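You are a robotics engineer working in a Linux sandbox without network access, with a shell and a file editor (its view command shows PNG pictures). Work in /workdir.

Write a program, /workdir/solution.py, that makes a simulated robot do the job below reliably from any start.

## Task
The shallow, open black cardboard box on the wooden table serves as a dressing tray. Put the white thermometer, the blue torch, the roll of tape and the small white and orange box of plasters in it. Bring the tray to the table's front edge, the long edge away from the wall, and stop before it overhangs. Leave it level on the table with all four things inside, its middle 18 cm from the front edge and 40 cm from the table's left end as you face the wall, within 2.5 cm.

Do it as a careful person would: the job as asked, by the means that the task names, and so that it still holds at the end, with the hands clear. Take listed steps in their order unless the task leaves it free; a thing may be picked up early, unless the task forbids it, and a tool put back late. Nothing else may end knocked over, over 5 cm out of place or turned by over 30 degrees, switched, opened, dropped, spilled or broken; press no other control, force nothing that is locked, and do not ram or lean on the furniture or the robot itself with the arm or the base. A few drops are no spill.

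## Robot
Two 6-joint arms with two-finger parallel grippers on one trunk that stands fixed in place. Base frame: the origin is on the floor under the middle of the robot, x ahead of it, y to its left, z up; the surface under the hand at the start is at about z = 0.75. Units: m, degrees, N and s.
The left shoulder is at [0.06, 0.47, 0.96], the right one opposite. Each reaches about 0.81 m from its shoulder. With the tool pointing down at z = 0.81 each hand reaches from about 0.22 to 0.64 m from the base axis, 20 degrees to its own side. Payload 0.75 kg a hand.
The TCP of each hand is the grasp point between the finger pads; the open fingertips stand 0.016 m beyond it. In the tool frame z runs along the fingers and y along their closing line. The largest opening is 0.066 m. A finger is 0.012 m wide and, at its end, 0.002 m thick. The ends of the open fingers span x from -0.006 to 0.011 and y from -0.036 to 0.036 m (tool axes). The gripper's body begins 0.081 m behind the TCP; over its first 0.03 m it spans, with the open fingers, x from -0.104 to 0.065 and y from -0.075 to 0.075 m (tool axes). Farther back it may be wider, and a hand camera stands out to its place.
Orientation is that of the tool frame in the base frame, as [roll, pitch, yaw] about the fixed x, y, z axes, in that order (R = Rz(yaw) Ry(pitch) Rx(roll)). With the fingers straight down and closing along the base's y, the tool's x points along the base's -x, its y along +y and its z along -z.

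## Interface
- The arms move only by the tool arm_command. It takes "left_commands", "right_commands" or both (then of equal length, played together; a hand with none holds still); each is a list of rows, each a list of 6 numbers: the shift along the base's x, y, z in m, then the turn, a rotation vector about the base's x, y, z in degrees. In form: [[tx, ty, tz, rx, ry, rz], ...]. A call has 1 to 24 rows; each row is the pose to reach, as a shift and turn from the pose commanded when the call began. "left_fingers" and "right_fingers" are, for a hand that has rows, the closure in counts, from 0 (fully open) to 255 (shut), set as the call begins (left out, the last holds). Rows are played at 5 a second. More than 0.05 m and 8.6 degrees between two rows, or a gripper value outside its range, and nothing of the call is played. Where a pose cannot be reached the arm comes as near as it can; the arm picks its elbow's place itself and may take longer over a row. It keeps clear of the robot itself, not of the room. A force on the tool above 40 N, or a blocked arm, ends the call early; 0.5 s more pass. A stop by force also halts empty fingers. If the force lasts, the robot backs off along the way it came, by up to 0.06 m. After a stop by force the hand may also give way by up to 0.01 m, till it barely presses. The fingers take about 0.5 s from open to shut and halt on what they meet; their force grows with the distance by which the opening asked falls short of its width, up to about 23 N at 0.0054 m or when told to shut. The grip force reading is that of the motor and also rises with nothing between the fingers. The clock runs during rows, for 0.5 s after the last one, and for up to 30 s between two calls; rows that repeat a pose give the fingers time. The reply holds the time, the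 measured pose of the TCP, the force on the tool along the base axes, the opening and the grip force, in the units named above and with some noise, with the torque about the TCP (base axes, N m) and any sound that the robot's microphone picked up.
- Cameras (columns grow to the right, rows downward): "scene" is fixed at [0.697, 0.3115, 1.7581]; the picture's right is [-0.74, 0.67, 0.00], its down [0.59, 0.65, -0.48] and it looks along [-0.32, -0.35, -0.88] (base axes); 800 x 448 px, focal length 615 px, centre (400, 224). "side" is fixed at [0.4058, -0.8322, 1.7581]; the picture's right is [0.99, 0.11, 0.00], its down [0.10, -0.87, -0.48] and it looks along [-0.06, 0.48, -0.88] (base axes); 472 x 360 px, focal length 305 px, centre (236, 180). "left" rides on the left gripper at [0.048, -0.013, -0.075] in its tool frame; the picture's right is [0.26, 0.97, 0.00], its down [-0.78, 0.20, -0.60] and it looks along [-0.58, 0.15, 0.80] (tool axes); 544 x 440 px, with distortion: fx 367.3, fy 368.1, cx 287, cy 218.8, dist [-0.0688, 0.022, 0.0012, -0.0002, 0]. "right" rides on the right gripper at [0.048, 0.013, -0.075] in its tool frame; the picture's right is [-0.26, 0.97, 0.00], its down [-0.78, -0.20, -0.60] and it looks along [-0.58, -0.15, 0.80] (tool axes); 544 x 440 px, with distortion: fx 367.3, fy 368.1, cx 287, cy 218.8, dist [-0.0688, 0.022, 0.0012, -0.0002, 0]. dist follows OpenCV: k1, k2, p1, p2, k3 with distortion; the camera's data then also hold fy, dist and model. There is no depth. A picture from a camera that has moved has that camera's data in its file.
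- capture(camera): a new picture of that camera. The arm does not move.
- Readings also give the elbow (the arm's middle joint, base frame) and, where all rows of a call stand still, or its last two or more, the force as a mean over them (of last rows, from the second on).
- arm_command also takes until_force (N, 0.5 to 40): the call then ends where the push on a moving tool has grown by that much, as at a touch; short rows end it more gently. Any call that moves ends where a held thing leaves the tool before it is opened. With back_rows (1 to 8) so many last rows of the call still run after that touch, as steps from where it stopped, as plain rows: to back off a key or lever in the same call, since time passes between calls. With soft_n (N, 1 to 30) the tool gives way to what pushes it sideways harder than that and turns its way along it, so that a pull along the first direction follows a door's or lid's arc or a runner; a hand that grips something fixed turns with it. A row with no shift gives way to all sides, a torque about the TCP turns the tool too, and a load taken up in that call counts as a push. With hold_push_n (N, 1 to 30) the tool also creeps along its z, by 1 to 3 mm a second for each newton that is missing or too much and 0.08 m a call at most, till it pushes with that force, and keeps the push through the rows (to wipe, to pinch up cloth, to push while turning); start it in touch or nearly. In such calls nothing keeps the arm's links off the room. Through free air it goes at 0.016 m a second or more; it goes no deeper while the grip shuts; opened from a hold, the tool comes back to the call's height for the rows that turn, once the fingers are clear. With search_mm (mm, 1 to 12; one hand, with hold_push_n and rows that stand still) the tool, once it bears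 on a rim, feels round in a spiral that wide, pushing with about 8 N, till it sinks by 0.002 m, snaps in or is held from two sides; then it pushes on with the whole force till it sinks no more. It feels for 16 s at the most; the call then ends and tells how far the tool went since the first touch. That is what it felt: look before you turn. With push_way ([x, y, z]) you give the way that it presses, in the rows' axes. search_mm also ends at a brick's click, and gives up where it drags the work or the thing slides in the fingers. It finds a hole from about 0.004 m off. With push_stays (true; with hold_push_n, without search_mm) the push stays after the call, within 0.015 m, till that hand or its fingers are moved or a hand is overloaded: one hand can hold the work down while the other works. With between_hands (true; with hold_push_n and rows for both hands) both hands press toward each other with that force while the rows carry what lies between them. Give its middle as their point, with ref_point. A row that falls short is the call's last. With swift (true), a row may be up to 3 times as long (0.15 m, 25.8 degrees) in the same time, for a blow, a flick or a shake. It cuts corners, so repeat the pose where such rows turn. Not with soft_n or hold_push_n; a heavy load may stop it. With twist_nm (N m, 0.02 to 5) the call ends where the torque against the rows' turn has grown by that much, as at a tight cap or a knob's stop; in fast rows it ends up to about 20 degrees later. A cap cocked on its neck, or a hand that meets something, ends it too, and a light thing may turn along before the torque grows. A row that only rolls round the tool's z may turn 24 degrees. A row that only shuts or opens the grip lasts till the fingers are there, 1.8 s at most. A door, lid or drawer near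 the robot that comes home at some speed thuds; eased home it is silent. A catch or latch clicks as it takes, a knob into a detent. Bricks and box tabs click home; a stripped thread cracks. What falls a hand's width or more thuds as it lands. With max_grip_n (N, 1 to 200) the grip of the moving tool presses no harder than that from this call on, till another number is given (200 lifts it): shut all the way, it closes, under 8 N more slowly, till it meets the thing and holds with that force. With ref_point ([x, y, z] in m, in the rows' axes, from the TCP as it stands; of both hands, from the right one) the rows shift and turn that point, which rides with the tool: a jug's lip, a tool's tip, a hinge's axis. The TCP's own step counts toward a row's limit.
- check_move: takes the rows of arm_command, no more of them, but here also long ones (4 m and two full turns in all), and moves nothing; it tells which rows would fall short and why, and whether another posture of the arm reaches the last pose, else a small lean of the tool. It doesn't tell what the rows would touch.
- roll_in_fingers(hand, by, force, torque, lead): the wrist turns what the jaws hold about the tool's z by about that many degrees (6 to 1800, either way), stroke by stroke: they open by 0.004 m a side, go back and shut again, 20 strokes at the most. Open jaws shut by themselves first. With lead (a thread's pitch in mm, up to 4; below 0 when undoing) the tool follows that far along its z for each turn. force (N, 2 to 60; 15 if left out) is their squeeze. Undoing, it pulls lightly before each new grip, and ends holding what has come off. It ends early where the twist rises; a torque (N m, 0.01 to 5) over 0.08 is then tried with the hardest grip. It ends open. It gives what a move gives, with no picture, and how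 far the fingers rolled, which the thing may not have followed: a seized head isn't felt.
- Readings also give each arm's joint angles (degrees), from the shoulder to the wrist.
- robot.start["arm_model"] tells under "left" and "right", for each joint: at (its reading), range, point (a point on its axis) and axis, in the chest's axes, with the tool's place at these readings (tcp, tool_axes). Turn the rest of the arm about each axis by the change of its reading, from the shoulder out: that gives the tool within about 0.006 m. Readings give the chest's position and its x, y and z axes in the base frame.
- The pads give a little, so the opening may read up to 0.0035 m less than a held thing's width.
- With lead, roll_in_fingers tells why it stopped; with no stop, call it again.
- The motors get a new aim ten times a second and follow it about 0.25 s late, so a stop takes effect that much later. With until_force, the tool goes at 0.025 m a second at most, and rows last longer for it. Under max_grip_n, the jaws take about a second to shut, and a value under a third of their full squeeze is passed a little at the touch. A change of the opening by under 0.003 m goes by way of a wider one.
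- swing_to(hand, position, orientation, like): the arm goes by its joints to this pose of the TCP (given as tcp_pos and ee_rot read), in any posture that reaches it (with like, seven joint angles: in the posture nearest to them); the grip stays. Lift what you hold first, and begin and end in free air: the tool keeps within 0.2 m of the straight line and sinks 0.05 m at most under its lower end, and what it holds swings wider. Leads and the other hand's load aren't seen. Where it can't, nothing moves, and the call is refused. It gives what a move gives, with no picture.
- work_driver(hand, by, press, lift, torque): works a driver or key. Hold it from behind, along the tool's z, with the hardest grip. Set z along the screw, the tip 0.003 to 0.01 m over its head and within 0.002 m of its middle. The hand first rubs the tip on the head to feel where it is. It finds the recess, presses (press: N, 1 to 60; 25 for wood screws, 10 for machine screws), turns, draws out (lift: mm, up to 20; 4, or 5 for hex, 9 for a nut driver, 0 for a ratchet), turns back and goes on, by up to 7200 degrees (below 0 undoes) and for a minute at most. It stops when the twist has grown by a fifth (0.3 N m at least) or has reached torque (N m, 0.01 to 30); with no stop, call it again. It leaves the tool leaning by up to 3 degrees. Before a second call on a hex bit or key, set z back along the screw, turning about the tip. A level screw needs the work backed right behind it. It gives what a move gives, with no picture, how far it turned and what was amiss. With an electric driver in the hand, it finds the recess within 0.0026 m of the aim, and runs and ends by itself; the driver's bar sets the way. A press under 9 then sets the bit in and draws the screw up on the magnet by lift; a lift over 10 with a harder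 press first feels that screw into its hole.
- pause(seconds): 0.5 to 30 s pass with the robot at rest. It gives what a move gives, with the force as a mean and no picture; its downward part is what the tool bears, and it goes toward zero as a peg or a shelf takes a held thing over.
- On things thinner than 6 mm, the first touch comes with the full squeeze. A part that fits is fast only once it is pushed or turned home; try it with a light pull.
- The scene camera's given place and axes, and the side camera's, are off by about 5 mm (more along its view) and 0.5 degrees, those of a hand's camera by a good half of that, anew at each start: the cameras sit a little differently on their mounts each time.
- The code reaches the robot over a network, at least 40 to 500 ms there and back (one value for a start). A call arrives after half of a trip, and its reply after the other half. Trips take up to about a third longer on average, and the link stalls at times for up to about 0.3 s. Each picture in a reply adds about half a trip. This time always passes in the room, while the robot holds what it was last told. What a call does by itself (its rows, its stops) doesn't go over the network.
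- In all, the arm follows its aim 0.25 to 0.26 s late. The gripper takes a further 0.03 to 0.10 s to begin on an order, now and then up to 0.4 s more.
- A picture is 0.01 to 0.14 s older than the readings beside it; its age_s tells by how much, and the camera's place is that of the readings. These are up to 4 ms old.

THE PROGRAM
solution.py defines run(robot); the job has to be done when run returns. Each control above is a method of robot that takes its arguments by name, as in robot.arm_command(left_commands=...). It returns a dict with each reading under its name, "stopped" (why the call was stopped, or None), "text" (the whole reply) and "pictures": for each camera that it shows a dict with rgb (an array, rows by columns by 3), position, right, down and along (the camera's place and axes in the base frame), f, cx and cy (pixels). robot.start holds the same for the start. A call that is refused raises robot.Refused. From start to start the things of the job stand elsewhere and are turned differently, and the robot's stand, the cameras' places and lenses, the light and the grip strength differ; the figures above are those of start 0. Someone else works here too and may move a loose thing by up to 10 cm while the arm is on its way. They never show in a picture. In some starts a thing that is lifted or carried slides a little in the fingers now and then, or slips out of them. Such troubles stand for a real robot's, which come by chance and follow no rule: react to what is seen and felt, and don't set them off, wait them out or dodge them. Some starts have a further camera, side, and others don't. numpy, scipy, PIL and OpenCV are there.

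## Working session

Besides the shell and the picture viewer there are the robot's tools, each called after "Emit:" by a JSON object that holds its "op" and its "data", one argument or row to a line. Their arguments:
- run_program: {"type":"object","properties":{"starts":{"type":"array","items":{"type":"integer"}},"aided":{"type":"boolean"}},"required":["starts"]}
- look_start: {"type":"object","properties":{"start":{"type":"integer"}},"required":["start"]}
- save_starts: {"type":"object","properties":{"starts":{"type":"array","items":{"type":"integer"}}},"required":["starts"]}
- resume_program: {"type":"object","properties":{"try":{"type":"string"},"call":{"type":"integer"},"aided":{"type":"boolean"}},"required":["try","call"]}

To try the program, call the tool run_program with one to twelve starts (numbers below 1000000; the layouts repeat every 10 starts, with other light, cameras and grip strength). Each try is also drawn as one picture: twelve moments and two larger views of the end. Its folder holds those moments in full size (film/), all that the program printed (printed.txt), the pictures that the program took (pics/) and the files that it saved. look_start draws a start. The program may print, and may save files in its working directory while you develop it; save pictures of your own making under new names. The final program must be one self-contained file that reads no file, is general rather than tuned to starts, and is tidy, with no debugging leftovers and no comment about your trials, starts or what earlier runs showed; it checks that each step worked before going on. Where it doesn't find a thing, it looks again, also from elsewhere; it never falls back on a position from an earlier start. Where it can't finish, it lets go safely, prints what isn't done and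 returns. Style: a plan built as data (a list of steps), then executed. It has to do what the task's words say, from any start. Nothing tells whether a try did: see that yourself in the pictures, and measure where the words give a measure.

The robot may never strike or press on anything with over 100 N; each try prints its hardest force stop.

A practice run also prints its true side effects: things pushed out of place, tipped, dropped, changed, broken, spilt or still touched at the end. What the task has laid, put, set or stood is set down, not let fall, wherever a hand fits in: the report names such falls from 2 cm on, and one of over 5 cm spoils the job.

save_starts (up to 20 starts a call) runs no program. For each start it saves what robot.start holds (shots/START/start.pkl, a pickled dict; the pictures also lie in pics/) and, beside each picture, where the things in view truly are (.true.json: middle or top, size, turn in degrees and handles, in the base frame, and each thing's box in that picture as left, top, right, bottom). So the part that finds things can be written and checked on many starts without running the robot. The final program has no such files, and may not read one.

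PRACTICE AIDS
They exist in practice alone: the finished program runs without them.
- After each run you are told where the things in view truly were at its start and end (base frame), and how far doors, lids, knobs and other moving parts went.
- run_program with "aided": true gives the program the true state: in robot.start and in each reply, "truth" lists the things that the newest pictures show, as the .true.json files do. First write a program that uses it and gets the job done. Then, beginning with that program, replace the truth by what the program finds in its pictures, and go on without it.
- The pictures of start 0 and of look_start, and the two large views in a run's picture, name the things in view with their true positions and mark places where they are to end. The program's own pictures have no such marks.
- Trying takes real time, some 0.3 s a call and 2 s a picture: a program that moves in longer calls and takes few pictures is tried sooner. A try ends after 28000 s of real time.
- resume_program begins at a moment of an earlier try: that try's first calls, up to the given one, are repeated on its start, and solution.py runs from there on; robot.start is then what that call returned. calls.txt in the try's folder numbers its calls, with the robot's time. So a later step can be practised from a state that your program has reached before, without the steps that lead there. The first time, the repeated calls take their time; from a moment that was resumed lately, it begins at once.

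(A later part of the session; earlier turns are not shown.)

```bash
cd /workdir && ls && wc -l src/* && cat mk.sh && cat src/p1_geometry.py src/p2_shapes.py
```

```text
__pycache__
camerr.py
col.py
dev
m0.png
m1.png
mk.sh
mont.py
pics
runs
shots
solution.py
src
src_v1
start0
tr.py
z.py
  217 src/p1_geometry.py
  152 src/p2_shapes.py
  273 src/p3_vision.py
  109 src/p4_arms.py
  185 src/p5_planner.py
  352 src/p6_job.py
   44 src/p7_plan.py
 1332 total
#!/bin/bash
# usage: mk.sh [extra dev file]
cd /workdir; cat src/p*.py $@ > solution.py; python3 -m py_compile solution.py && wc -l solution.py
"""Load the dressing tray with four things, then slide it to its place near the table's front edge.

The hand cameras do all the seeing. Outline models of the table, the tray and the things are fitted
to their pictures, which also corrects the arms' readings. Grips and resting places are chosen by a
search over a model of the gripper, and every step is checked before the next one begins.
"""
import itertools
from dataclasses import dataclass, replace
from typing import Callable

import cv2
import numpy as np
from scipy.spatial import ConvexHull
from scipy.spatial.transform import Rotation

HANDS = ("left", "right")
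SIDE = {"left": 1.0, "right": -1.0}
UP = np.array([0.0, 0.0, 1.0])

TABLE_Z = 0.75
TABLE_SIZE = (0.7, 1.2)
TRAY_SIZE = (0.26, 0.15, 0.085)
TRAY_WALL = 0.003
TRAY_FLOOR_Z = TABLE_Z + 0.004
RIM_Z = TABLE_Z + TRAY_SIZE[2]
STAND = ((-0.25, 0.182), (-0.6, 0.6), (0.783, 0.834))
CLEAR_Z = TABLE_Z + 0.13
OVER_RIM = RIM_Z - TRAY_FLOOR_Z + 0.012

GOAL_FROM_FRONT = 0.18
GOAL_FROM_LEFT = 0.40
GOAL_TOLERANCE = 0.025


class Trouble(Exception):
    """A step cannot go on as planned."""


# ---------------------------------------------------------------- geometry

def unit(v):
    return v / np.maximum(np.linalg.norm(v, axis=-1, keepdims=True), 1e-9)


def dot(a, b):
    return (a * b).sum(-1)


def wrap(angle, period=2 * np.pi):
    return (angle + period / 2) % period - period / 2


def ramp(value, zero, one):
    return np.clip((value - zero) / (one - zero), 0.0, 1.0)


def vector(x, y, z):
    return np.stack(np.broadcast_arrays(x, y, z), -1).astype(float)


def turn(rotvec):
    return Rotation.from_rotvec(rotvec).as_matrix()


def turn_z(angle):
    return turn(vector(0, 0, angle))


def turn_vector(axes):
    return Rotation.from_matrix(axes).as_rotvec()


@dataclass
class Pose:
    """A position and axes (as columns); both may have a leading axis of candidates."""
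    p: np.ndarray
    axes: np.ndarray

    def __matmul__(self, other):
        return Pose(self.p + (self.axes @ other.p[..., None])[..., 0], self.axes @ other.axes)

    def __getitem__(self, index):
        return Pose(self.p[index], self.axes[index])

    def inverse(self):
        back = np.swapaxes(self.axes, -1, -2)
        return Pose(-(back @ self.p[..., None])[..., 0], back)

    def to_outer(self, points):
        return points @ np.swapaxes(self.axes, -1, -2) + self.p[..., None, :]

    def to_inner(self, points):
        return (points - self.p[..., None, :]) @ self.axes

    def shifted(self, by):
        return Pose(self.p + by, self.axes)

    def nudged(self, error, pivot):
        """The pose after a small shift and turn (six numbers) about a pivot."""
        spin = turn(error[3:])
        return Pose(pivot + spin @ (self.p - pivot) + error[:3], spin @ self.axes)


FINGERS_DOWN = np.diag([-1.0, 1.0, -1.0])


def tool_pose(p, heading, lean=(0.0, 0.0)):
    """The hand camera faces along heading; the fingers lean from straight down by the level vector lean."""
    lean = np.asarray(lean, float)
    return Pose(np.asarray(p, float), turn(vector(lean[..., 1], -lean[..., 0], 0)) @ turn_z(heading) @ FINGERS_DOWN)


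def heading_and_lean(pose):
    fingers = pose.axes[..., 2]
    lean = unit(fingers[..., :2]) * np.arccos(np.clip(-fingers[..., 2:], -1, 1))
    upright = turn(vector(-lean[..., 1], lean[..., 0], 0)) @ pose.axes
    return np.arctan2(-upright[..., 1, 0], -upright[..., 0, 0]), lean


def toward(angle):
    return vector(np.cos(angle), np.sin(angle), 0)


def corner_distance(a, b):
    """Signed distance from a square corner, given the signed distances from its two faces."""
    return np.sqrt(np.maximum(a, 0) ** 2 + np.maximum(b, 0) ** 2) + np.minimum(np.maximum(a, b), 0)


class ArmModel:
    """An arm's reach, and the error of its readings: joint offsets, a shift and the camera's seat.

    A long reach is avoided, since with a nearly straight elbow the joints' friction reads as a large force."""
    REACH = (0.2, 0.594)
    EASY_REACH = 0.55
    WRIST_BEND = np.radians([20, 121])
    WRIST_ROLL = np.radians(160)
    SPREAD = np.r_[np.radians([1.2, 0.6, 0.6, 3, 2.5, 2.5]), [0.004] * 3, [0.002] * 3, np.radians([0.3] * 3)]

    def __init__(self, hand, start):
        self.hand, model = hand, start["arm_model"][hand]
        shoulder, elbow, wrist = np.array(model["point"])[[1, 3, 5]]
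        self.shoulder = shoulder + start["chest position"]
        self.upper, self.fore, self.palm = np.linalg.norm([elbow - shoulder, wrist - elbow, model["tcp"] - wrist], axis=1)
        self.offsets = np.zeros(len(self.SPREAD))
        self.usual = self.jacobian(tool_pose([0.35, 0.15 * SIDE[hand], 0.9], 0.0))[:3]

    def links(self, pose):
        """Elbow, wrist, the axis of the elbow, and the axis of the wrist's hinge."""
        wrist = pose.p - self.palm * pose.axes[..., 2]
        line = wrist - self.shoulder
        span = np.linalg.norm(line, axis=-1, keepdims=True)
        across = unit(np.cross(UP, line))
        cos = np.clip((self.upper ** 2 + span ** 2 - self.fore ** 2) / (2 * self.upper * span), -1, 1)
        elbow = self.shoulder + self.upper * (cos * line + np.sqrt(1 - cos ** 2) * np.cross(line, across)) / span
        return elbow, wrist, across, unit(np.cross(wrist - elbow, pose.axes[..., 2]))

    def stretch(self, pose):
        """The line from the shoulder to the wrist that a true pose calls for."""
        return self.links(pose)[1] - self.shoulder - self.offsets[6:9] + self.usual @ self.offsets[:6]

    def span(self, pose):
        return np.linalg.norm(self.stretch(pose), axis=-1)

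    def strain(self, pose):
        """A cost that grows with the reach, and by one for every 3 mm beyond the arm's range."""
        (elbow, wrist, _, hinge), span = self.links(pose), self.span(pose)
        bend = np.arccos(np.clip(dot(unit(wrist - elbow), pose.axes[..., 2]), -1, 1))
        roll = np.maximum(np.arccos(np.clip(dot(hinge, pose.axes[..., 1]), -1, 1)),
                          np.abs(wrap(heading_and_lean(pose)[0] - self.bearing(pose.p))))
        beyond = (np.abs(span - np.clip(span, *self.REACH)) + 0.1 * np.abs(bend - np.clip(bend, *self.WRIST_BEND))
                  + 0.1 * np.maximum(roll - self.WRIST_ROLL, 0))
        return beyond / 0.003 + 1.2 * np.exp(np.minimum(span - self.REACH[1], 0) / 0.016)

    def above(self, pose, z):
        """The pose lifted to a height, and drawn in so that the arm stretches no farther than to clear the rim."""
        rise = z - pose.p[2]
        reach = np.clip(self.span(pose.shifted(min(rise, OVER_RIM) * UP)), self.EASY_REACH, self.REACH[1])
        line = self.stretch(pose.shifted(rise * UP))
        excess = np.hypot(*line[:2]) - np.sqrt(max(reach ** 2 - line[2] ** 2, 0))
        return pose.shifted(rise * UP - max(excess, 0) * unit(line * [1, 1, 0]))

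    def bearing(self, p):
        return np.arctan2(p[..., 1] - self.shoulder[1], p[..., 0] - self.shoulder[0])

    def jacobian(self, pose):
        elbow, wrist, across, hinge = self.links(pose)
        axes = np.array([UP, across, across, unit(wrist - elbow), hinge, pose.axes[:, 2]])
        points = np.array([self.shoulder, self.shoulder, elbow, wrist, wrist, wrist])
        return np.vstack([np.cross(axes, pose.p - points).T, axes.T])

    def error_matrix(self, pose):
        """From the offsets to the hand camera's error, as a shift and a turn about the TCP."""
        matrix = np.zeros((6, len(self.SPREAD)))
        matrix[:, :6] = self.jacobian(pose)
        matrix[:3, :6] -= self.usual
        matrix[:3, 6:9] = np.eye(3)
        matrix[:3, 9:12] = matrix[3:, 12:] = pose.axes
        return matrix

    def tool_error(self, pose):
        return self.error_matrix(pose)[:, :9] @ self.offsets[:9]

    def true_pose(self, reading):
        return reading.nudged(self.tool_error(reading), reading.p)

    def reading_for(self, pose):
        reading = pose
        for _ in range(3):
            reading = pose.nudged(-self.tool_error(reading), pose.p)
        return reading


def read_pose(reply, hand):
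    return Pose(np.array(reply[hand + "_tcp_pos"], float),
                Rotation.from_euler("xyz", reply[hand + "_ee_rot"], degrees=True).as_matrix())


# ---------------------------------------------------------------- shapes

def slab(xs, widths, zs):
    return np.array([(x, side * w / 2, z) for x, w in zip(xs, widths) for side in (-1, 1) for z in zs])


def block(length, width, height):
    return slab((-length / 2, length / 2), (width, width), (0, height))


def rod(xs, radii):
    """A round piece that lies along x."""
    around = np.arange(16) * np.pi / 8
    return np.vstack([vector(x, r * np.cos(around), r + r * np.sin(around)) for x, r in zip(xs, radii)])


class Shape:
    """One way in which a thing can rest: convex parts with colours, the origin under its middle.

    Each probe is a colour, points of the thing, and the share of them that should show that colour.
    A carton is known by its bright top and its print, since its sides lie in the shade."""

    def __init__(self, parts, spacing, period=np.pi, carton=None):
        self.period, self.round = period, period < 1
        self.corners = np.vstack([corners for _, corners, _ in parts])
        self.low, self.high = self.corners.min(0), self.corners.max(0)
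        self.hulls = [ConvexHull(corners) for _, corners, _ in parts]
        self.edge, self.tangent, left, right = self.sample_edges(spacing)
        self.dark_edge = np.any([(self.depth(hull, self.edge) > -0.001) & (colour == "dark")
                                 for (colour, _, _), hull in zip(parts, self.hulls)], 0)
        self.faces = np.array([left, right])
        self.bright_edge = (self.faces[..., 2].max(0) > 0.99) & bool(carton)
        self.outward = np.where(self.bright_edge[:, None], (left + right) * [1, 1, 0], left + right)
        rng = np.random.default_rng(0)
        inner = {}
        for (colour, _, share), hull in zip(parts, self.hulls):
            points = rng.uniform(hull.min_bound, hull.max_bound, (600, 3))
            inner.setdefault((colour, share), []).extend(points[self.depth(hull, points) > 0.0005])
        self.probes = [(colour, rng.permutation(points)[:40], share) for (colour, share), points in inner.items() if share]
        if carton:
            top = self.probes[0][1] * [1, 1, 0] + self.high * UP
            self.probes += [("white", top, 0.7), ("pink", top, 0.12)][:1 + (carton == "print up")]
        sideways = unit(self.outward * [1, 1, 0])
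        outer = rng.permutation((self.edge + spacing * sideways)[sideways.any(1)])[:60]
        self.probes.append(("ground", outer, np.interp(self.high[2], (0.01, 0.03, 0.1), (0.9, 0.6, 0.5))))

    @staticmethod
    def depth(hull, points):
        return -(points @ hull.equations[:, :3].T + hull.equations[:, 3]).max(-1)

    def sample_edges(self, spacing):
        rows = []
        for hull in self.hulls:
            others = [other for other in self.hulls if other is not hull]
            for face, corner in itertools.product(range(len(hull.simplices)), range(3)):
                beside = hull.neighbors[face, corner]
                normals = hull.equations[[face, beside], :3]
                if beside < face or normals[0] @ normals[1] > 0.9999:
                    continue
                a, b = hull.points[np.delete(hull.simplices[face], corner)]
                count = max(1, round(np.linalg.norm(b - a) / spacing))
                ends = normals[np.abs(normals[:, 0]) > 0.99]
                for share in (np.arange(count) + 0.5) / count:
                    point = a + share * (b - a)
                    if not any((self.depth(other, point + 0.002 * ends) > -0.0015).any() for other in others):
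                        rows.append([point, unit(b - a), *normals])
        return np.array(rows).transpose(1, 0, 2)


SHAPES = {
    "table": {"level": Shape([("ground", block(*TABLE_SIZE, 0.02) - [0, 0, 0.02], 0.5)], 0.015)},
    "tray": {"level": Shape([("dark", block(*TRAY_SIZE), 0.8)], 0.009)},
    "thermometer": {"lying": Shape([
        ("white", slab((-0.0645, 0.004), (0.018, 0.02), (0.001, 0.009)), 0.8),
        ("white", slab((0.004, 0.028), (0.02, 0.009), (0.001, 0.009)), 0.8),
        ("blue", slab((0.028, 0.0645), (0.006, 0.003), (0.003, 0.007)), 0.3)], 0.004, 2 * np.pi)},
    "torch": {"lying": Shape([
        ("blue", rod((0.036, 0.065), (0.018, 0.018)) + [0, 0, 0.0005], 0.7),
        ("blue", rod((0.02, 0.036), (0.015, 0.018)) + [0, 0, 0.0012], 0.7),
        ("blue", rod((-0.018, 0.02), (0.015, 0.015)) + [0, 0, 0.002], 0.7),
        ("dark", rod((-0.056, -0.018), (0.015, 0.015)) + [0, 0, 0.0007], 0.5),
        ("blue", rod((-0.065, -0.056), (0.015, 0.015)), 0.7)], 0.006, 2 * np.pi)},
    "tape": {
        "lying": Shape([("pink", (rod((0, 0.024), (0.018, 0.018)) - [0, 0, 0.018])[:, [1, 2, 0]], 0.4)], 0.004, 0.1),
        "on edge": Shape([("pink", rod((-0.012, 0.012), (0.018, 0.018)), 0.6)], 0.004)},
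    "plasters": {
        "standing": Shape([("solid", block(0.070, 0.024, 0.104), 0.85)], 0.006, carton="print up"),
        "on edge": Shape([("solid", block(0.104, 0.024, 0.070), 0.85)], 0.006, carton="plain"),
        "lying": Shape([("solid", block(0.104, 0.070, 0.024), 0.85)], 0.006, carton="plain")},
}


@dataclass(eq=False)
class Item:
    """Where a thing rests, and how."""
    name: str
    rest: str
    place: np.ndarray
    floor: float = TABLE_Z

    @property
    def shape(self):
        return SHAPES[self.name][self.rest]

    @property
    def pose(self):
        return Pose(vector(*self.place[:2], self.floor), turn_z(self.place[2]))

    @property
    def middle(self):
        return vector(*self.place[:2], self.floor + self.shape.high[2] / 2)

    @property
    def in_tray(self):
        return self.floor > TABLE_Z


def finger_points():
    """One finger in the tool frame, with its pad at y = 0."""
    depths, *profile = np.array([(-0.016, -0.005, 0.010, 0.003), (0.032, -0.021, 0.021, 0.030),
                                 (0.054, -0.029, 0.033, 0.032), (0.081, -0.022, 0.025, 0.032)]).T
    steps = np.r_[np.linspace(-0.016, 0.032, 6), 0.043, 0.054, 0.067, 0.081]
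    back, front, thickness = (np.interp(steps, depths, values) for values in profile)
    return np.vstack([vector(x, y, -steps) for x in (back, front) for y in (0, thickness)])


def palm_points(hand):
    """The underside of the fingers' rail and of the cameras, in the tool frame."""
    rail = itertools.product(np.linspace(-0.025, 0.033, 4), np.linspace(-0.075, 0.075, 13), [-0.081])
    ends = itertools.product((-0.025, 0.004, 0.033), (-0.075, 0.075), (-0.096, -0.112))
    small = [(x, -SIDE[hand] * y, z) for x, z in ((0.048, -0.075), (0.063, -0.085)) for y in (0.002, 0.024)]
    large = [(x, y, z) for x, z in ((-0.06, -0.118), (-0.082, -0.107), (-0.104, -0.096), (-0.122, -0.122))
             for y in (-0.024, 0, 0.024)]
    return np.array([*rail, *ends, *small, *large])


FINGER = finger_points()
PALM = {hand: palm_points(hand) for hand in HANDS}
FINGERTIPS = np.array([0.0025, 0.0, 0.016])
WIDEST = 0.066


def fingers_at(opening):
    finger = FINGER + vector(0, np.asarray(opening)[..., None] / 2, 0)
    return finger, finger * [1, -1, 1]


def gripper_at(hand, opening):
    palm = np.broadcast_to(PALM[hand], (*np.shape(opening), *PALM[hand].shape))
    return np.concatenate([*fingers_at(opening), palm], -2)
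```

```bash
cd /workdir && cat src/p3_vision.py
```

```text
# ---------------------------------------------------------------- seeing

def sample(image, pixels):
    flat = pixels.reshape(-1, 2).astype(np.float32)
    table = np.resize(flat, (len(flat) // 1024 + 1, 1024, 2))
    values = cv2.remap(image, table, None, cv2.INTER_LINEAR, borderValue=0)
    return values.reshape(-1, *image.shape[2:])[:len(flat)].reshape(*pixels.shape[:-1], *image.shape[2:])


def grown(image, pixels):
    return cv2.dilate(image, cv2.getStructuringElement(cv2.MORPH_ELLIPSE, (2 * pixels + 1,) * 2))


def step_up(lines):
    return (lines[:, 5:-1] + lines[:, 6:] - lines[:, 1:-5] - lines[:, :-6]) / 2


class View:
    """A hand camera's picture without distortion, sorted into colours, with the camera's pose."""
    SPREAD = np.r_[[0.0012] * 3, np.radians([0.25] * 3)]

    def __init__(self, picture, reading, model, hiding, wood=None):
        """hiding holds the corners, in the tool frame, of each finger and of anything held."""
        self.model, self.pivot = model, reading.p
        self.error_matrix = model.error_matrix(reading)
        self.own_error = np.zeros(6)
        axes = np.stack([picture["right"], picture["down"], picture["along"]], 1)
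        self.camera = self.told = Pose(np.array(picture["position"], float), turn(turn_vector(axes)))
        self.focal = np.array([picture["f"], picture.get("fy", picture["f"])])
        self.centre = np.array([picture["cx"], picture["cy"]]) - 0.5
        lens = np.vstack([np.c_[np.diag(self.focal), self.centre], UP])
        distortion = np.array(picture.get("dist", np.zeros(5)), float)
        hidden = np.zeros(picture["rgb"].shape[:2], np.uint8)
        for corners in hiding:
            cv2.fillConvexPoly(hidden, cv2.convexHull(self.project(reading.to_outer(corners)).astype(np.int32)), 1)
        in_frame = cv2.undistort(np.ones(hidden.shape), lens, distortion) > 0.99
        self.clear = (in_frame & (grown(hidden, 12) == 0)).astype(np.float32)
        self.rgb = cv2.GaussianBlur(cv2.undistort(picture["rgb"], lens, distortion).astype(np.float32), (0, 0), 0.7) + 4
        self.sort_colours(wood)
        self.update()

    def sort_colours(self, known_wood):
        """Colours are judged as ratios to the wood's, which cancels the light and its tint."""
        red, green, blue = np.log(self.rgb).transpose(2, 0, 1)
        tones = np.stack([(red + green) / 2 - blue, red - green, green])
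        woody = (tones[0] > 0.25) & (np.abs(tones[1]) < 0.35) & (green > np.log(25)) & (self.clear > 0)
        enough = woody.sum() > 6000 or known_wood is None
        self.wood = np.median(tones[:, woody], 1) if enough and woody.any() else known_wood
        if self.wood is None:
            raise Trouble("the table is not in the picture")
        yellow, warm, light = tones - self.wood[:, None, None].astype(np.float32)
        wood = ramp(yellow, -0.42, -0.22) * ramp(warm, 0.18, 0.08) * ramp(light, -1.35, -1.0)
        cool = ramp(warm + yellow / 2, -0.55, -0.75) * ramp(light, -1.3, -1.0)
        pink = ramp(warm, 0.06, 0.16) * ramp(yellow, 0.1, -0.1) * ramp(light, -1.5, -1.2)
        plain = (1 - wood) * (1 - cool) * (1 - pink)
        bright = ramp(light, -0.7, -0.35)
        self.colour = {"wood": wood, "blue": grown(cool * ramp(yellow, -0.3, -0.5), 1), "pink": grown(pink, 2),
                       "white": plain * bright, "dark": plain * (1 - bright)}

    def update(self):
        self.camera = self.told.nudged(self.error_matrix @ self.model.offsets + self.own_error, self.pivot)

    def project(self, points):
        local = (points - self.camera.p) @ self.camera.axes
        return np.clip(local[..., :2] / np.maximum(local[..., 2:], 1e-3) * self.focal + self.centre, -1e4, 1e4)

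    def sees(self, points, tray=None):
        """1 where points lie in the picture's free part and not behind the robot's stand or a tray's wall."""
        seen = sample(self.clear, self.project(points)) > 0.99
        sight = self.camera.p - points
        for z in STAND[2]:
            crossing = points + sight * ((z - points[..., 2]) / sight[..., 2])[..., None]
            seen &= (crossing[..., 0] > STAND[0][1]) | (np.abs(crossing[..., 1]) > STAND[1][1]) | (points[..., 2] > z)
        if tray is not None:
            share = np.maximum((RIM_Z - points[..., 2]) / sight[..., 2], 0)
            crossing = tray.pose.to_inner(points + sight * share[..., None])
            seen &= (np.abs(crossing[..., :2]) < np.array(TRAY_SIZE[:2]) / 2 - 0.005).all(-1)
        return seen

    def closeness(self, item):
        return float(np.clip(0.3 / np.linalg.norm(item.middle - self.camera.p), 0.8, 2.5))

    def ground(self, tray):
        return self.colour["wood" if tray is None else "dark"]

    def evidence(self, colour, points, tray=None):
        """How well points show a colour, and how far they can be judged at all.

        On the table anything dark may be hiding a thing; within the tray dark is the ground."""
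        pixels = self.project(points)
        weight = self.sees(points, tray).astype(np.float32)
        if tray is None and colour != "dark":
            weight *= 1 - 0.8 * sample(self.colour["dark"], pixels)
        shown = sample(self.colour.get(colour, self.ground(tray)), pixels)
        return np.minimum(1 - shown if colour == "solid" else shown, weight), weight

    def outline(self, item, reach, tray=None):
        """Edge points of the item's outline found within reach pixels of where they are expected.

        Gives the model's points, their pixels, the outline's normals, and the number that could be seen."""
        shape, pose = item.shape, item.pose
        sight = shape.edge - pose.to_inner(self.camera.p[None])
        on_outline = np.flatnonzero((dot(shape.faces, sight).prod(0) < 0) | shape.bright_edge)
        points = pose.to_outer(shape.edge[on_outline])
        seen = self.sees(points, tray)
        if tray is not None:
            seen &= ~shape.dark_edge[on_outline]
        if item.name == "table":
            seen &= self.sees(points - [0.0012 * reach, 0, 0]) | (points[:, 0] > item.place[0])
        chosen, points = on_outline[seen], points[seen]
        if not len(chosen):
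            return shape.edge[:0], np.zeros((0, 2)), np.zeros((0, 2)), 0.0
        pixels = self.project(points)
        along = self.project(points + 1e-3 * shape.tangent[chosen] @ pose.axes.T) - pixels
        outward = self.project(points + 1e-3 * shape.outward[chosen] @ pose.axes.T) - pixels
        normals = unit(along[:, ::-1] * [1, -1])
        normals *= np.sign(dot(normals, outward))[:, None]
        steps = np.arange(-reach - 3, reach + 4)
        lines = pixels[:, None] + steps[:, None] * normals[:, None]
        ground, rgb = sample(self.ground(tray), lines), sample(self.rgb, lines)
        clear = sample(self.clear, lines) > 0.99
        rise = step_up(1 - ground if item.name == "table" else ground)
        darkening = -step_up(np.log(rgb[..., 0] + 1)) / 0.3 * shape.bright_edge[chosen, None]
        rise = np.maximum(rise, darkening) * clear[:, 6:] * clear[:, :-6]
        slope = np.linalg.norm(rgb[:, 4:-2] - rgb[:, 2:-4], axis=2)
        merit = (rise > 0.5) * slope * np.exp(-0.5 * (steps[3:-3] / reach) ** 2)
        best = merit.argmax(1)
        rows = np.flatnonzero((merit.max(1) > 0) & (best > 0) & (best < 2 * reach))
        before, at, after = (slope[rows, best[rows] + k] for k in (-1, 0, 1))
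        offset = best[rows] - reach + np.clip((before - after) / 2 / np.minimum(before - 2 * at + after, -1e-6), -0.5, 0.5)
        open_to_view = np.maximum(ground[:, -1] * clear[:, -1], np.where(shape.bright_edge[chosen], 1, 0.25))
        open_to_view[rows] = 1
        return shape.edge[chosen[rows]], pixels[rows] + offset[:, None] * normals[rows], normals[rows], open_to_view.sum()

    def linearise(self, item, local, pixels, normals):
        """Residuals of found edge points, and their slopes by the item's place and the camera's error."""
        points = item.pose.to_outer(local)
        seen = (points - self.camera.p) @ self.camera.axes
        scaled = normals * self.focal / seen[:, 2:]
        slope = np.c_[scaled, -dot(scaled, seen[:, :2] / seen[:, 2:])] @ self.camera.axes.T
        by_place = np.c_[slope[:, :2], np.cross(points - item.pose.p, slope)[:, 2]]
        by_camera = -np.c_[slope, np.cross(points - self.pivot, slope)]
        return dot(self.project(points) - pixels, normals), by_place, by_camera


def edge_weights(residuals, reach):
    scale = max(1.0, reach / 4)
    return 1 / (1 + (residuals / scale) ** 2) / (1.5 * scale) ** 2


def fit(item, views, tray=None, reaches=(14, 10, 6, 4, 3)):
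    """The item moved so that its outline meets the edges in the views."""
    item = replace(item, place=item.place.copy())
    views = [view for view in views if view.sees(item.pose.to_outer(item.shape.corners), tray).any()]
    for reach in reaches:
        found = [(view, view.outline(item, round(reach * view.closeness(item)), tray)[:3]) for view in views]
        for _ in range(2):
            normal, pull = np.diag(np.array([0.02, 0.02, 0.2]) ** -2), np.zeros(3)
            for view, edges in found:
                residuals, slopes, _ = view.linearise(item, *edges)
                weighted = slopes.T * edge_weights(residuals, reach * view.closeness(item))
                normal, pull = normal + weighted @ slopes, pull + weighted @ residuals
            item.place -= np.linalg.solve(normal, pull)
    return item


def calibrate(views, items, reaches):
    """Adjusts the arms' offsets, the views' own errors and the items' places together."""
    models = list(dict.fromkeys(view.model for view in views))
    blocks = ([(model.offsets, model.SPREAD, 1) for model in models] + [(view.own_error, view.SPREAD, 1) for view in views]
              + [(item.place, np.array([0.03, 0.03, 0.2]), 0) for item in items])
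    ends = np.cumsum([len(values) for values, _, _ in blocks])
    columns = {id(values): np.arange(end - len(values), end) for (values, _, _), end in zip(blocks, ends)}
    prior = np.concatenate([spread for _, spread, _ in blocks]) ** -2.0
    for reach in reaches:
        found = [(view, item, view.outline(item, reach)[:3]) for view in views for item in items]
        for _ in range(3):
            normal = np.diag(prior)
            pull = prior * np.concatenate([values * tied for values, _, tied in blocks])
            for view, item, edges in found:
                residuals, by_place, by_camera = view.linearise(item, *edges)
                slopes = np.c_[by_camera @ view.error_matrix, by_camera, by_place]
                index = np.concatenate([columns[id(v)] for v in (view.model.offsets, view.own_error, item.place)])
                weighted = slopes.T * edge_weights(residuals, reach)
                normal[np.ix_(index, index)] += weighted @ slopes
                pull[index] += weighted @ residuals
            step = np.linalg.solve(normal, pull)
            for values, _, _ in blocks:
                values -= step[columns[id(values)]]
            for view in views:
                view.update()


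def outline_match(item, views, tray=None):
    """The share of the item's visible outline that meets an edge, and the number of points that do."""
    met = expected = 0.0
    for view in views:
        slack = 1.5 + 1.5 * view.closeness(item)
        *edges, count = view.outline(item, round(slack) + 2, tray)
        met += (np.abs(view.linearise(item, *edges)[0]) < slack).sum()
        expected += count
    return met / (expected + 7), met


def likeness(item, views, tray=None):
    """From 0 to 1: how well the views bear out that the item is there."""
    merit = outline_match(item, views, tray)[0]
    for colour, points, share in item.shape.probes:
        shown, weight = np.sum([view.evidence(colour, item.pose.to_outer(points), tray) for view in views], (0, 2))
        merit *= min(1.0, shown / (weight + 0.2 * len(points)) / (0.7 * share))
    return merit


def rough_table(views):
    """The place at which the table's rectangle covers the most wood."""
    cell, best = 0.01, (-np.inf, None)
    size = tuple(np.round(np.array(TABLE_SIZE) / cell).astype(int))
    grid = vector(np.arange(-0.1, 1.3, cell)[:, None], np.arange(-1.4, 1.4, cell), TABLE_Z)
    for yaw in np.radians(np.arange(-12, 13, 2)):
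        points = grid @ turn_z(yaw).T
        wood, weight = np.sum([view.evidence("wood", points) for view in views], 0)
        score = cv2.blur((wood - 0.4 * weight) / (weight + 0.3), size[::-1], borderType=cv2.BORDER_CONSTANT)
        index = np.unravel_index(score.argmax(), score.shape)
        best = max(best, (score[index], (*points[index][:2], yaw)))
    return Item("table", "level", np.array(best[1]))


def scan(views, name, rest, area, tray=None, count=4):
    """The few places in an area at which the thing's colours and the ground round it fit best."""
    shape, floor = SHAPES[name][rest], TABLE_Z if tray is None else TRAY_FLOOR_Z
    cell = 0.006 if name == "tray" else 0.003
    yaws = np.arange(0, shape.period - 0.01, np.pi / 24)
    pad = int(np.linalg.norm(shape.corners[:, :2], axis=1).max() / cell) + 4
    xs, ys = (np.arange(low - pad * cell, high + (pad + 1) * cell, cell) for low, high in area)
    size = len(xs) - 2 * pad, len(ys) - 2 * pad
    levels = shape.high[2] * np.array([0.5] if shape.high[2] < 0.04 else [0.05, 0.35, 0.65, 1.0])
    scores = np.ones((len(yaws), *size), np.float32)
    for colour, points, share in shape.probes:
        nearest = np.abs(points[:, 2:] - levels).argmin(1)
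        layers = {}
        for level in np.unique(nearest):
            sums = np.sum([view.evidence(colour, vector(xs[:, None], ys, floor + levels[level]), tray) for view in views], 0)
            layers[level] = sums / (sums[1] + 0.5)
        for score, yaw in zip(scores, yaws):
            sums = np.zeros((2, *size), np.float32)
            for level, (i, j, _) in zip(nearest, pad + np.round(points @ turn_z(yaw).T / cell).astype(int)):
                sums += layers[level][:, i:i + size[0], j:j + size[1]]
            ratio = sums[0] / (sums[1] + 0.05 * len(points)) / share
            score *= np.minimum(ratio ** 2, 0.9 + 0.1 * ratio) if share > 0.5 else np.minimum(0.1 + ratio, 1)
    items = []
    for _ in range(count):
        k, i, j = np.unravel_index(scores.argmax(), scores.shape)
        items.append(Item(name, rest, np.array([xs[pad + i], ys[pad + j], yaws[k]]), floor))
        near = np.hypot(xs[pad:-pad, None] - xs[pad + i], ys[pad:-pad] - ys[pad + j]) < 0.02
        scores[(np.abs(wrap(yaws - yaws[k], shape.period)) < 0.6)[:, None, None] & near] = -1
    return items


def plausibility(item, tray):
    """Less than one for an unusual way of resting, and nil for a thing that would reach through the tray's wall."""
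    if tray is not None:
        beyond = (np.abs(tray.pose.to_inner(item.pose.to_outer(item.shape.edge))[:, :2]) - np.array(TRAY_SIZE[:2]) / 2).max(1)
        if beyond.max() > 0.006 if item.in_tray else beyond.min() < -0.01:
            return 0.0
    return 1.0 if item.rest == next(iter(SHAPES[item.name])) else 0.8


def search(views, name, area, tray=None, inside=False):
    """The best match for a thing in an area, beside the tray or inside it, with its likeness."""
    holder = tray if inside else None
    items = [fit(guess, views, holder) for rest in SHAPES[name] for guess in scan(views, name, rest, area, holder)]
    merits = [likeness(item, views, holder) * plausibility(item, tray) for item in items]
    return items[int(np.argmax(merits))], max(merits)
```

```bash
cd /workdir && cat src/p4_arms.py src/p5_planner.py
```

```text
# ---------------------------------------------------------------- moving

class Arms:
    """Brings the hands to true poses, works the fingers and takes pictures."""
    ROWS = 20
    STIFFNESS = 4000.0

    def __init__(self, robot):
        self.robot, self.reply = robot, robot.start
        self.models = {hand: ArmModel(hand, robot.start) for hand in HANDS}
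        self.wood = dict.fromkeys(HANDS)
        self.stops_in_a_row = 0
        self.at_rest = True

    def reading(self, hand):
        return read_pose(self.reply, hand)

    def pose(self, hand):
        return self.models[hand].true_pose(self.reading(hand))

    def opening(self, hand):
        return self.reply[hand + "_gripper_width"]

    def command(self, rows, **options):
        """Plays each hand's rows; False if the friction of a stretched arm cut them short."""
        stretched = any(self.models[hand].span(self.pose(hand).shifted(np.array(shift[:3]))) > ArmModel.EASY_REACH
                        for hand in rows for shift in (rows[hand][0], rows[hand][-1]))
        self.reply = self.robot.arm_command(**{hand + "_commands": rows[hand] for hand in rows}, **options)
        self.at_rest, stopped = False, self.reply["stopped"]
        self.stops_in_a_row = self.stops_in_a_row + 1 if stopped else 0
        if stopped and not (stretched and "force on the tool" in stopped and self.stops_in_a_row < 4):
            raise Trouble(f"a move was stopped ({stopped})")
        return not stopped

    def route(self, hand, goal):
        """Position, heading and lean now and at the goal, such that the wrist's roll does not pass its stop."""
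        model, ends = self.models[hand], []
        for pose in (self.reading(hand), model.reading_for(goal)):
            heading, lean = heading_and_lean(pose)
            bearing = model.bearing(pose.p)
            ends.append(np.r_[pose.p, bearing + wrap(heading - bearing), lean])
        return np.array(ends)

    def move(self, goals, pace=0.03):
        """Straight moves of one or both hands, at pace metres a row.

        Shifts are counted from the measured pose, so each call also takes up what the arm trails behind."""
        for _ in range(12):
            routes = {hand: self.route(hand, goal) for hand, goal in goals.items()}
            count = max(max(np.linalg.norm(way[:3]) / pace, (abs(way[3]) + np.linalg.norm(way[4:])) / min(0.13, 5 * pace))
                        for way in (end - start for start, end in routes.values()))
            rows = {}
            for hand, ends in routes.items():
                states = np.linspace(*ends, int(count) + 2)[1:self.ROWS + 1]
                poses, now = tool_pose(states[:, :3], states[:, 3], states[:, 4:]), self.reading(hand)
                rows[hand] = np.c_[poses.p - now.p, np.degrees(turn_vector(poses.axes @ now.axes.T))].tolist()
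            if not self.command(rows):
                pace /= 2
            elif count < self.ROWS:
                return
        raise Trouble("a hand does not get where it is sent")

    def miss(self, hand, goal):
        """How far the hand is from a pose, with a turn counted over the fingers' length."""
        pose = self.pose(hand)
        return np.linalg.norm(pose.p - goal.p) + 0.05 * np.linalg.norm(turn_vector(pose.axes @ goal.axes.T))

    def settle(self, hand, goal, pace=0.03, within=0.0025):
        for _ in range(5):
            self.move({hand: goal}, pace)
            if self.miss(hand, goal) < within:
                break

    def lower(self, hand, goal):
        """Goes down to a pose in ever smaller steps, no farther than a touch; gives the height still left."""
        pushes = []
        for height in (0.095, 0.085, 0.075, 0.065, 0.055, 0.045, 0.035, 0.026, 0.019, 0.013, 0.008, 0.004, 0.002, 0.0):
            if height > self.pose(hand).p[2] - goal.p[2] - 0.001:
                continue
            self.move({hand: goal.shifted(height * UP)}, 0.006)
            push, left = self.reply[hand + "_wrist_force"][2], self.pose(hand).p[2] - goal.p[2]
            excess = push - max(*pushes, 4.0) if pushes else push - 12.0
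            if excess > (6.0 if height else 2.0) and left > height + 0.0005:
                self.command({hand: [[0, 0, (push - 2.0) / self.STIFFNESS, 0, 0, 0]]})
                return left
            pushes.append(push)
        return self.pose(hand).p[2] - goal.p[2]

    def rise(self, hand, z=CLEAR_Z + 0.025, pace=0.015):
        """Straight up to a height of the TCP, if the hand is lower."""
        goal = self.models[hand].above(self.pose(hand), z)
        for _ in range(3):
            if self.pose(hand).p[2] < z - 0.008:
                self.move({hand: goal}, pace)

    def set_fingers(self, hand, opening, force=20):
        counts = round(255 * (1 - np.clip(opening / WIDEST, 0, 1)))
        while not self.command({hand: [[0.0] * 6] * (3 if opening else 8)}, max_grip_n=force, **{hand + "_fingers": counts}):
            pass

    def view(self, hand):
        if not self.at_rest:
            self.reply, self.at_rest = self.robot.pause(seconds=0.8), True
        picture = self.robot.capture(camera=hand)["pictures"][hand]
        view = View(picture, self.reading(hand), self.models[hand], fingers_at(self.opening(hand)), self.wood[hand])
        self.wood[hand] = view.wood
        return view


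# ---------------------------------------------------------------- choosing poses

@dataclass
class Solid:
    """An upright block with rounded corners to keep a margin from; a hollow one is all that lies round it."""
    pose: Pose
    half: np.ndarray
    top: float
    margin: float = 0.015
    rounding: float = 0.0
    hollow: bool = False

    def distance(self, points):
        local = np.abs(self.pose.to_inner(points))
        level = corner_distance(local[..., 0] - self.half[0], local[..., 1] - self.half[1]) - self.rounding
        return corner_distance(-level if self.hollow else level, points[..., 2] - self.top)


def solid_of(item, margin=0.012):
    rounding = item.shape.high[0] * item.shape.round
    return Solid(item.pose, item.shape.high[:2] - rounding, item.floor + item.shape.high[2], margin, rounding)


def tray_walls(tray):
    return Solid(tray.pose, np.array(TRAY_SIZE[:2]) / 2 - TRAY_WALL, RIM_Z, hollow=True)


STAND_SOLID = Solid(Pose(np.mean(STAND, 1), np.eye(3)), np.ptp(STAND, axis=1)[:2] / 2, STAND[2][1])


def tightness(gap, margin):
    """A cost that is nil at the wanted margin and 5 at a touch."""
    lack = np.maximum(1 - gap / margin, 0)
    return lack ** 2 + 4 * lack ** 4


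def crowding(solids, points):
    return sum(tightness(solid.distance(points).min(-1), solid.margin) for solid in solids)


def cheapest(cost, bounds, rng):
    """A random search that goes on refining its best candidates; gives the best one and its cost."""
    low, high = np.array(bounds, float).T
    choices = rng.uniform(low, high, (2000, len(low)))
    costs = cost(choices)
    for keep, spread in zip(np.geomspace(70, 5, 36).astype(int), np.geomspace(0.25, 0.008, 36)):
        parents = choices[costs.argsort()[:keep]]
        size = (400 // keep + 2, *parents.shape)
        steps = rng.normal(0, spread * (high - low), size) * (rng.random(size) < 0.4)
        steps[0] = 0
        brood = np.clip(parents + steps, low, high)
        brood_costs = cost(brood.reshape(-1, len(low))).reshape(size[:2])
        choices, costs = brood[brood_costs.argmin(0), np.arange(keep)], brood_costs.min(0)
    return choices[costs.argmin()], costs.min()


def fingertips_at(p, heading, pitch, roll=0.0, opening=0.0):
    """The tool pose whose fingertips reach down to p; it leans in the plane of the pads and across it."""
    axes = tool_pose(p, heading, (turn_z(heading) @ vector(pitch, roll, 0)[..., None])[..., 0]).axes
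    return Pose(p + vector(0, 0, 0.008 * np.abs(np.sin(pitch)) + opening / 2 * np.abs(np.sin(roll))) - axes @ FINGERTIPS, axes)


@dataclass
class Grip:
    """How a thing may be held: its width, the squeeze, and where along it and how high the fingertips go."""
    width: float
    force: float
    along: tuple
    height: tuple
    tilt: float


GRIPS = {
    ("thermometer", "lying"): Grip(0.020, 15, (-0.035, 0.0), (0.0, 0.0), 0.35),
    ("torch", "lying"): Grip(0.030, 20, (-0.035, 0.012), (0.007, 0.009), 0.35),
    ("tape", "lying"): Grip(0.036, 15, (0.0, 0.0), (0.007, 0.013), 0.3),
    ("tape", "on edge"): Grip(0.036, 15, (0.0, 0.0), (0.007, 0.010), 0.3),
    ("plasters", "standing"): Grip(0.024, 11, (-0.012, 0.012), (0.068, 0.084), 0.04),
    ("plasters", "on edge"): Grip(0.024, 11, (-0.02, 0.02), (0.025, 0.046), 0.04),
}


@dataclass
class Zone:
    """Where a thing may be set down, what stands there, and a cost for each point in it."""
    pose: Pose
    half: tuple
    solids: list
    preference: Callable


@dataclass
class Transfer:
    """A way to move a thing: the tool's pose on it, the openings to take and to leave it, and where it lands."""
    hand: str
    hold: Pose
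    openings: np.ndarray
    landing: Pose
    choice: np.ndarray
    cost: float


def plan_transfer(model, item, neighbours, zone, rng, under_way=None):
    """Chooses grip and landing together; with a transfer under way, only the landing."""
    grip, shape = GRIPS[item.name, item.rest], item.shape
    body = shape.edge[np.unique(np.round(shape.edge / 0.009), axis=0, return_index=True)[1]]
    body = np.vstack([body[body[:, 2] < 0.02], shape.corners[ConvexHull(shape.corners).vertices]])
    centre = shape.high[2] / 2 * UP

    def poses(choices):
        along, height, heading, pitch, roll, gap, slack, x, y, yaw, tilt_x, tilt_y, lift = choices.T
        heading = heading if shape.round else np.round(heading / np.pi) * np.pi
        hold = fingertips_at(vector(along, 0, height), heading, pitch, roll, grip.width + 2 * gap)
        landing = Pose(vector(x, y, 0), turn(vector(tilt_x, tilt_y, 0)) @ turn_z(yaw))
        thing, hand = landing.to_outer(body), (landing @ hold).to_outer(gripper_at(model.hand, grip.width + 2 * slack))
        up = vector(0, 0, lift - np.minimum(thing[..., 2].min(1), hand[..., 2].min(1)))
        room_needed = np.concatenate([thing * [1, 1, 0], hand + up[:, None]], 1)
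        return hold, zone.pose @ landing.shifted(up), zone.pose.to_outer(room_needed)

    def cost(choices):
        along, height, _, pitch, roll, gap, slack, _, _, _, tilt_x, tilt_y, lift = choices.T
        hold, landing, room_needed = poses(choices)
        take, leave = item.pose @ hold, landing @ hold
        fall = landing.to_outer(centre[None])[:, 0, 2] - zone.pose.p[2] - centre[2]
        total = (model.strain(leave) + model.strain(leave.shifted(vector(0, 0, OVER_RIM - lift)))
                 + crowding(zone.solids, room_needed) + zone.preference(landing.p) + (fall / 0.014) ** 2
                 + (tilt_x ** 2 + tilt_y ** 2) / grip.tilt ** 2 + tightness(slack, 0.004 + shape.high[2] / 8))
        if under_way:
            return total
        return (total + model.strain(take) + model.strain(take.shifted(OVER_RIM * UP)) + tightness(gap, 0.015)
                + crowding(neighbours, take.to_outer(gripper_at(model.hand, grip.width + 2 * gap)))
                + 1.5 * pitch ** 2 + 3 * np.abs(roll) / grip.tilt
                + ((along - np.mean(grip.along)) / 0.04) ** 2 + 10 * (height - grip.height[0]))

    tilts = -grip.tilt, grip.tilt
    taking = [grip.along, grip.height, (-1.5 * np.pi, 1.5 * np.pi), (-0.6, 0.6), 0.7 * np.array(tilts), (0.005, 0.015)]
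    if under_way:
        taking = [(value, value) for value in under_way.choice[:len(taking)]]
    leaving = [(0.003, 0.015), *((-half, half) for half in zone.half), (-4, 4), tilts, tilts, (0, 0.035)]
    choice, total = cheapest(cost, taking + leaving, rng)
    hold, landing, _ = poses(choice[None])
    return Transfer(model.hand, hold[0], grip.width + 2 * choice[5:7], landing[0], choice, total)


PINCH_OPENING = 0.028


def plan_pull(model, tray, way, solids, rng):
    """A pinch on a wall of the tray from which it can be slid along way: cost, hand, pose, and the part of the way."""
    def pinches(choices):
        wall, flip, along, pitch, _ = choices.T
        wall = wall.astype(int)
        normal, halves = wall * np.pi / 2, np.array(TRAY_SIZE[:2]) / 2
        point = ((halves[wall % 2] - TRAY_WALL / 2)[:, None] * toward(normal) + (TRAY_SIZE[2] - 0.028) * UP
                 + (along * (halves[1 - wall % 2] - 0.04))[:, None] * toward(normal + np.pi / 2))
        return tray.pose @ fingertips_at(point, normal + np.sign(flip) * np.pi / 2, pitch)

    def cost(choices):
        pitch, part = choices.T[3:]
        pinch = pinches(choices)
        lever = pinch.p - tray.pose.p
        return (model.strain(pinch.shifted(0.05 * UP)) + model.strain(pinch.shifted(part[:, None] * way + 0.05 * UP))
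                + crowding(solids, pinch.to_outer(gripper_at(model.hand, PINCH_OPENING))) + 2 * pitch ** 2
                + (np.cross(lever, unit(way))[:, 2] / 0.07) ** 2 - 3 * dot(lever, unit(way)) + 8 * (1 - part))

    choice, total = cheapest(cost, [(0, 3.99), (-1, 1), (-1, 1), (-0.5, 0.5), (0.3, 1)], rng)
    return total, model.hand, pinches(choice[None])[0], choice[4] * way


def plan_look(model, item, solids, distance, heading=None):
    """A pose from which the hand's camera sees a thing between the open fingers: cost and pose."""
    leans = np.linspace(-0.5, 0.5, 9)
    headings, lean_x, lean_y = (grid.ravel() for grid in np.meshgrid(np.arange(24) * np.pi / 12, leans, leans))
    poses = tool_pose(item.middle, headings, vector(lean_x, lean_y, 0))
    poses = poses.shifted(poses.axes @ [0.42 * distance - 0.006, 0, -0.92 * distance])
    poses = poses.shifted(vector(0, 0, np.maximum(CLEAR_Z + 0.025 - poses.p[:, 2], 0)))
    targets = item.pose.to_outer(block(*(item.shape.high - item.shape.low))) * 0.8 + 0.2 * item.middle
    sight = poses.to_outer(np.array([[0.048, 0, -0.075]])) - targets
    rays = targets + np.linspace(0.05, 0.5, 10)[:, None, None, None] * sight
    hidden = np.any([solid.distance(rays) < 0 for solid in solids], (0, 1)).mean(1)
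    costs = 4 * model.strain(poses) + 3 * hidden + 2 * (lean_x ** 2 + lean_y ** 2)
    costs += 0.15 * np.abs(wrap(headings - (model.bearing(item.middle) if heading is None else heading)))
    return costs.min(), poses[costs.argmin()]
```

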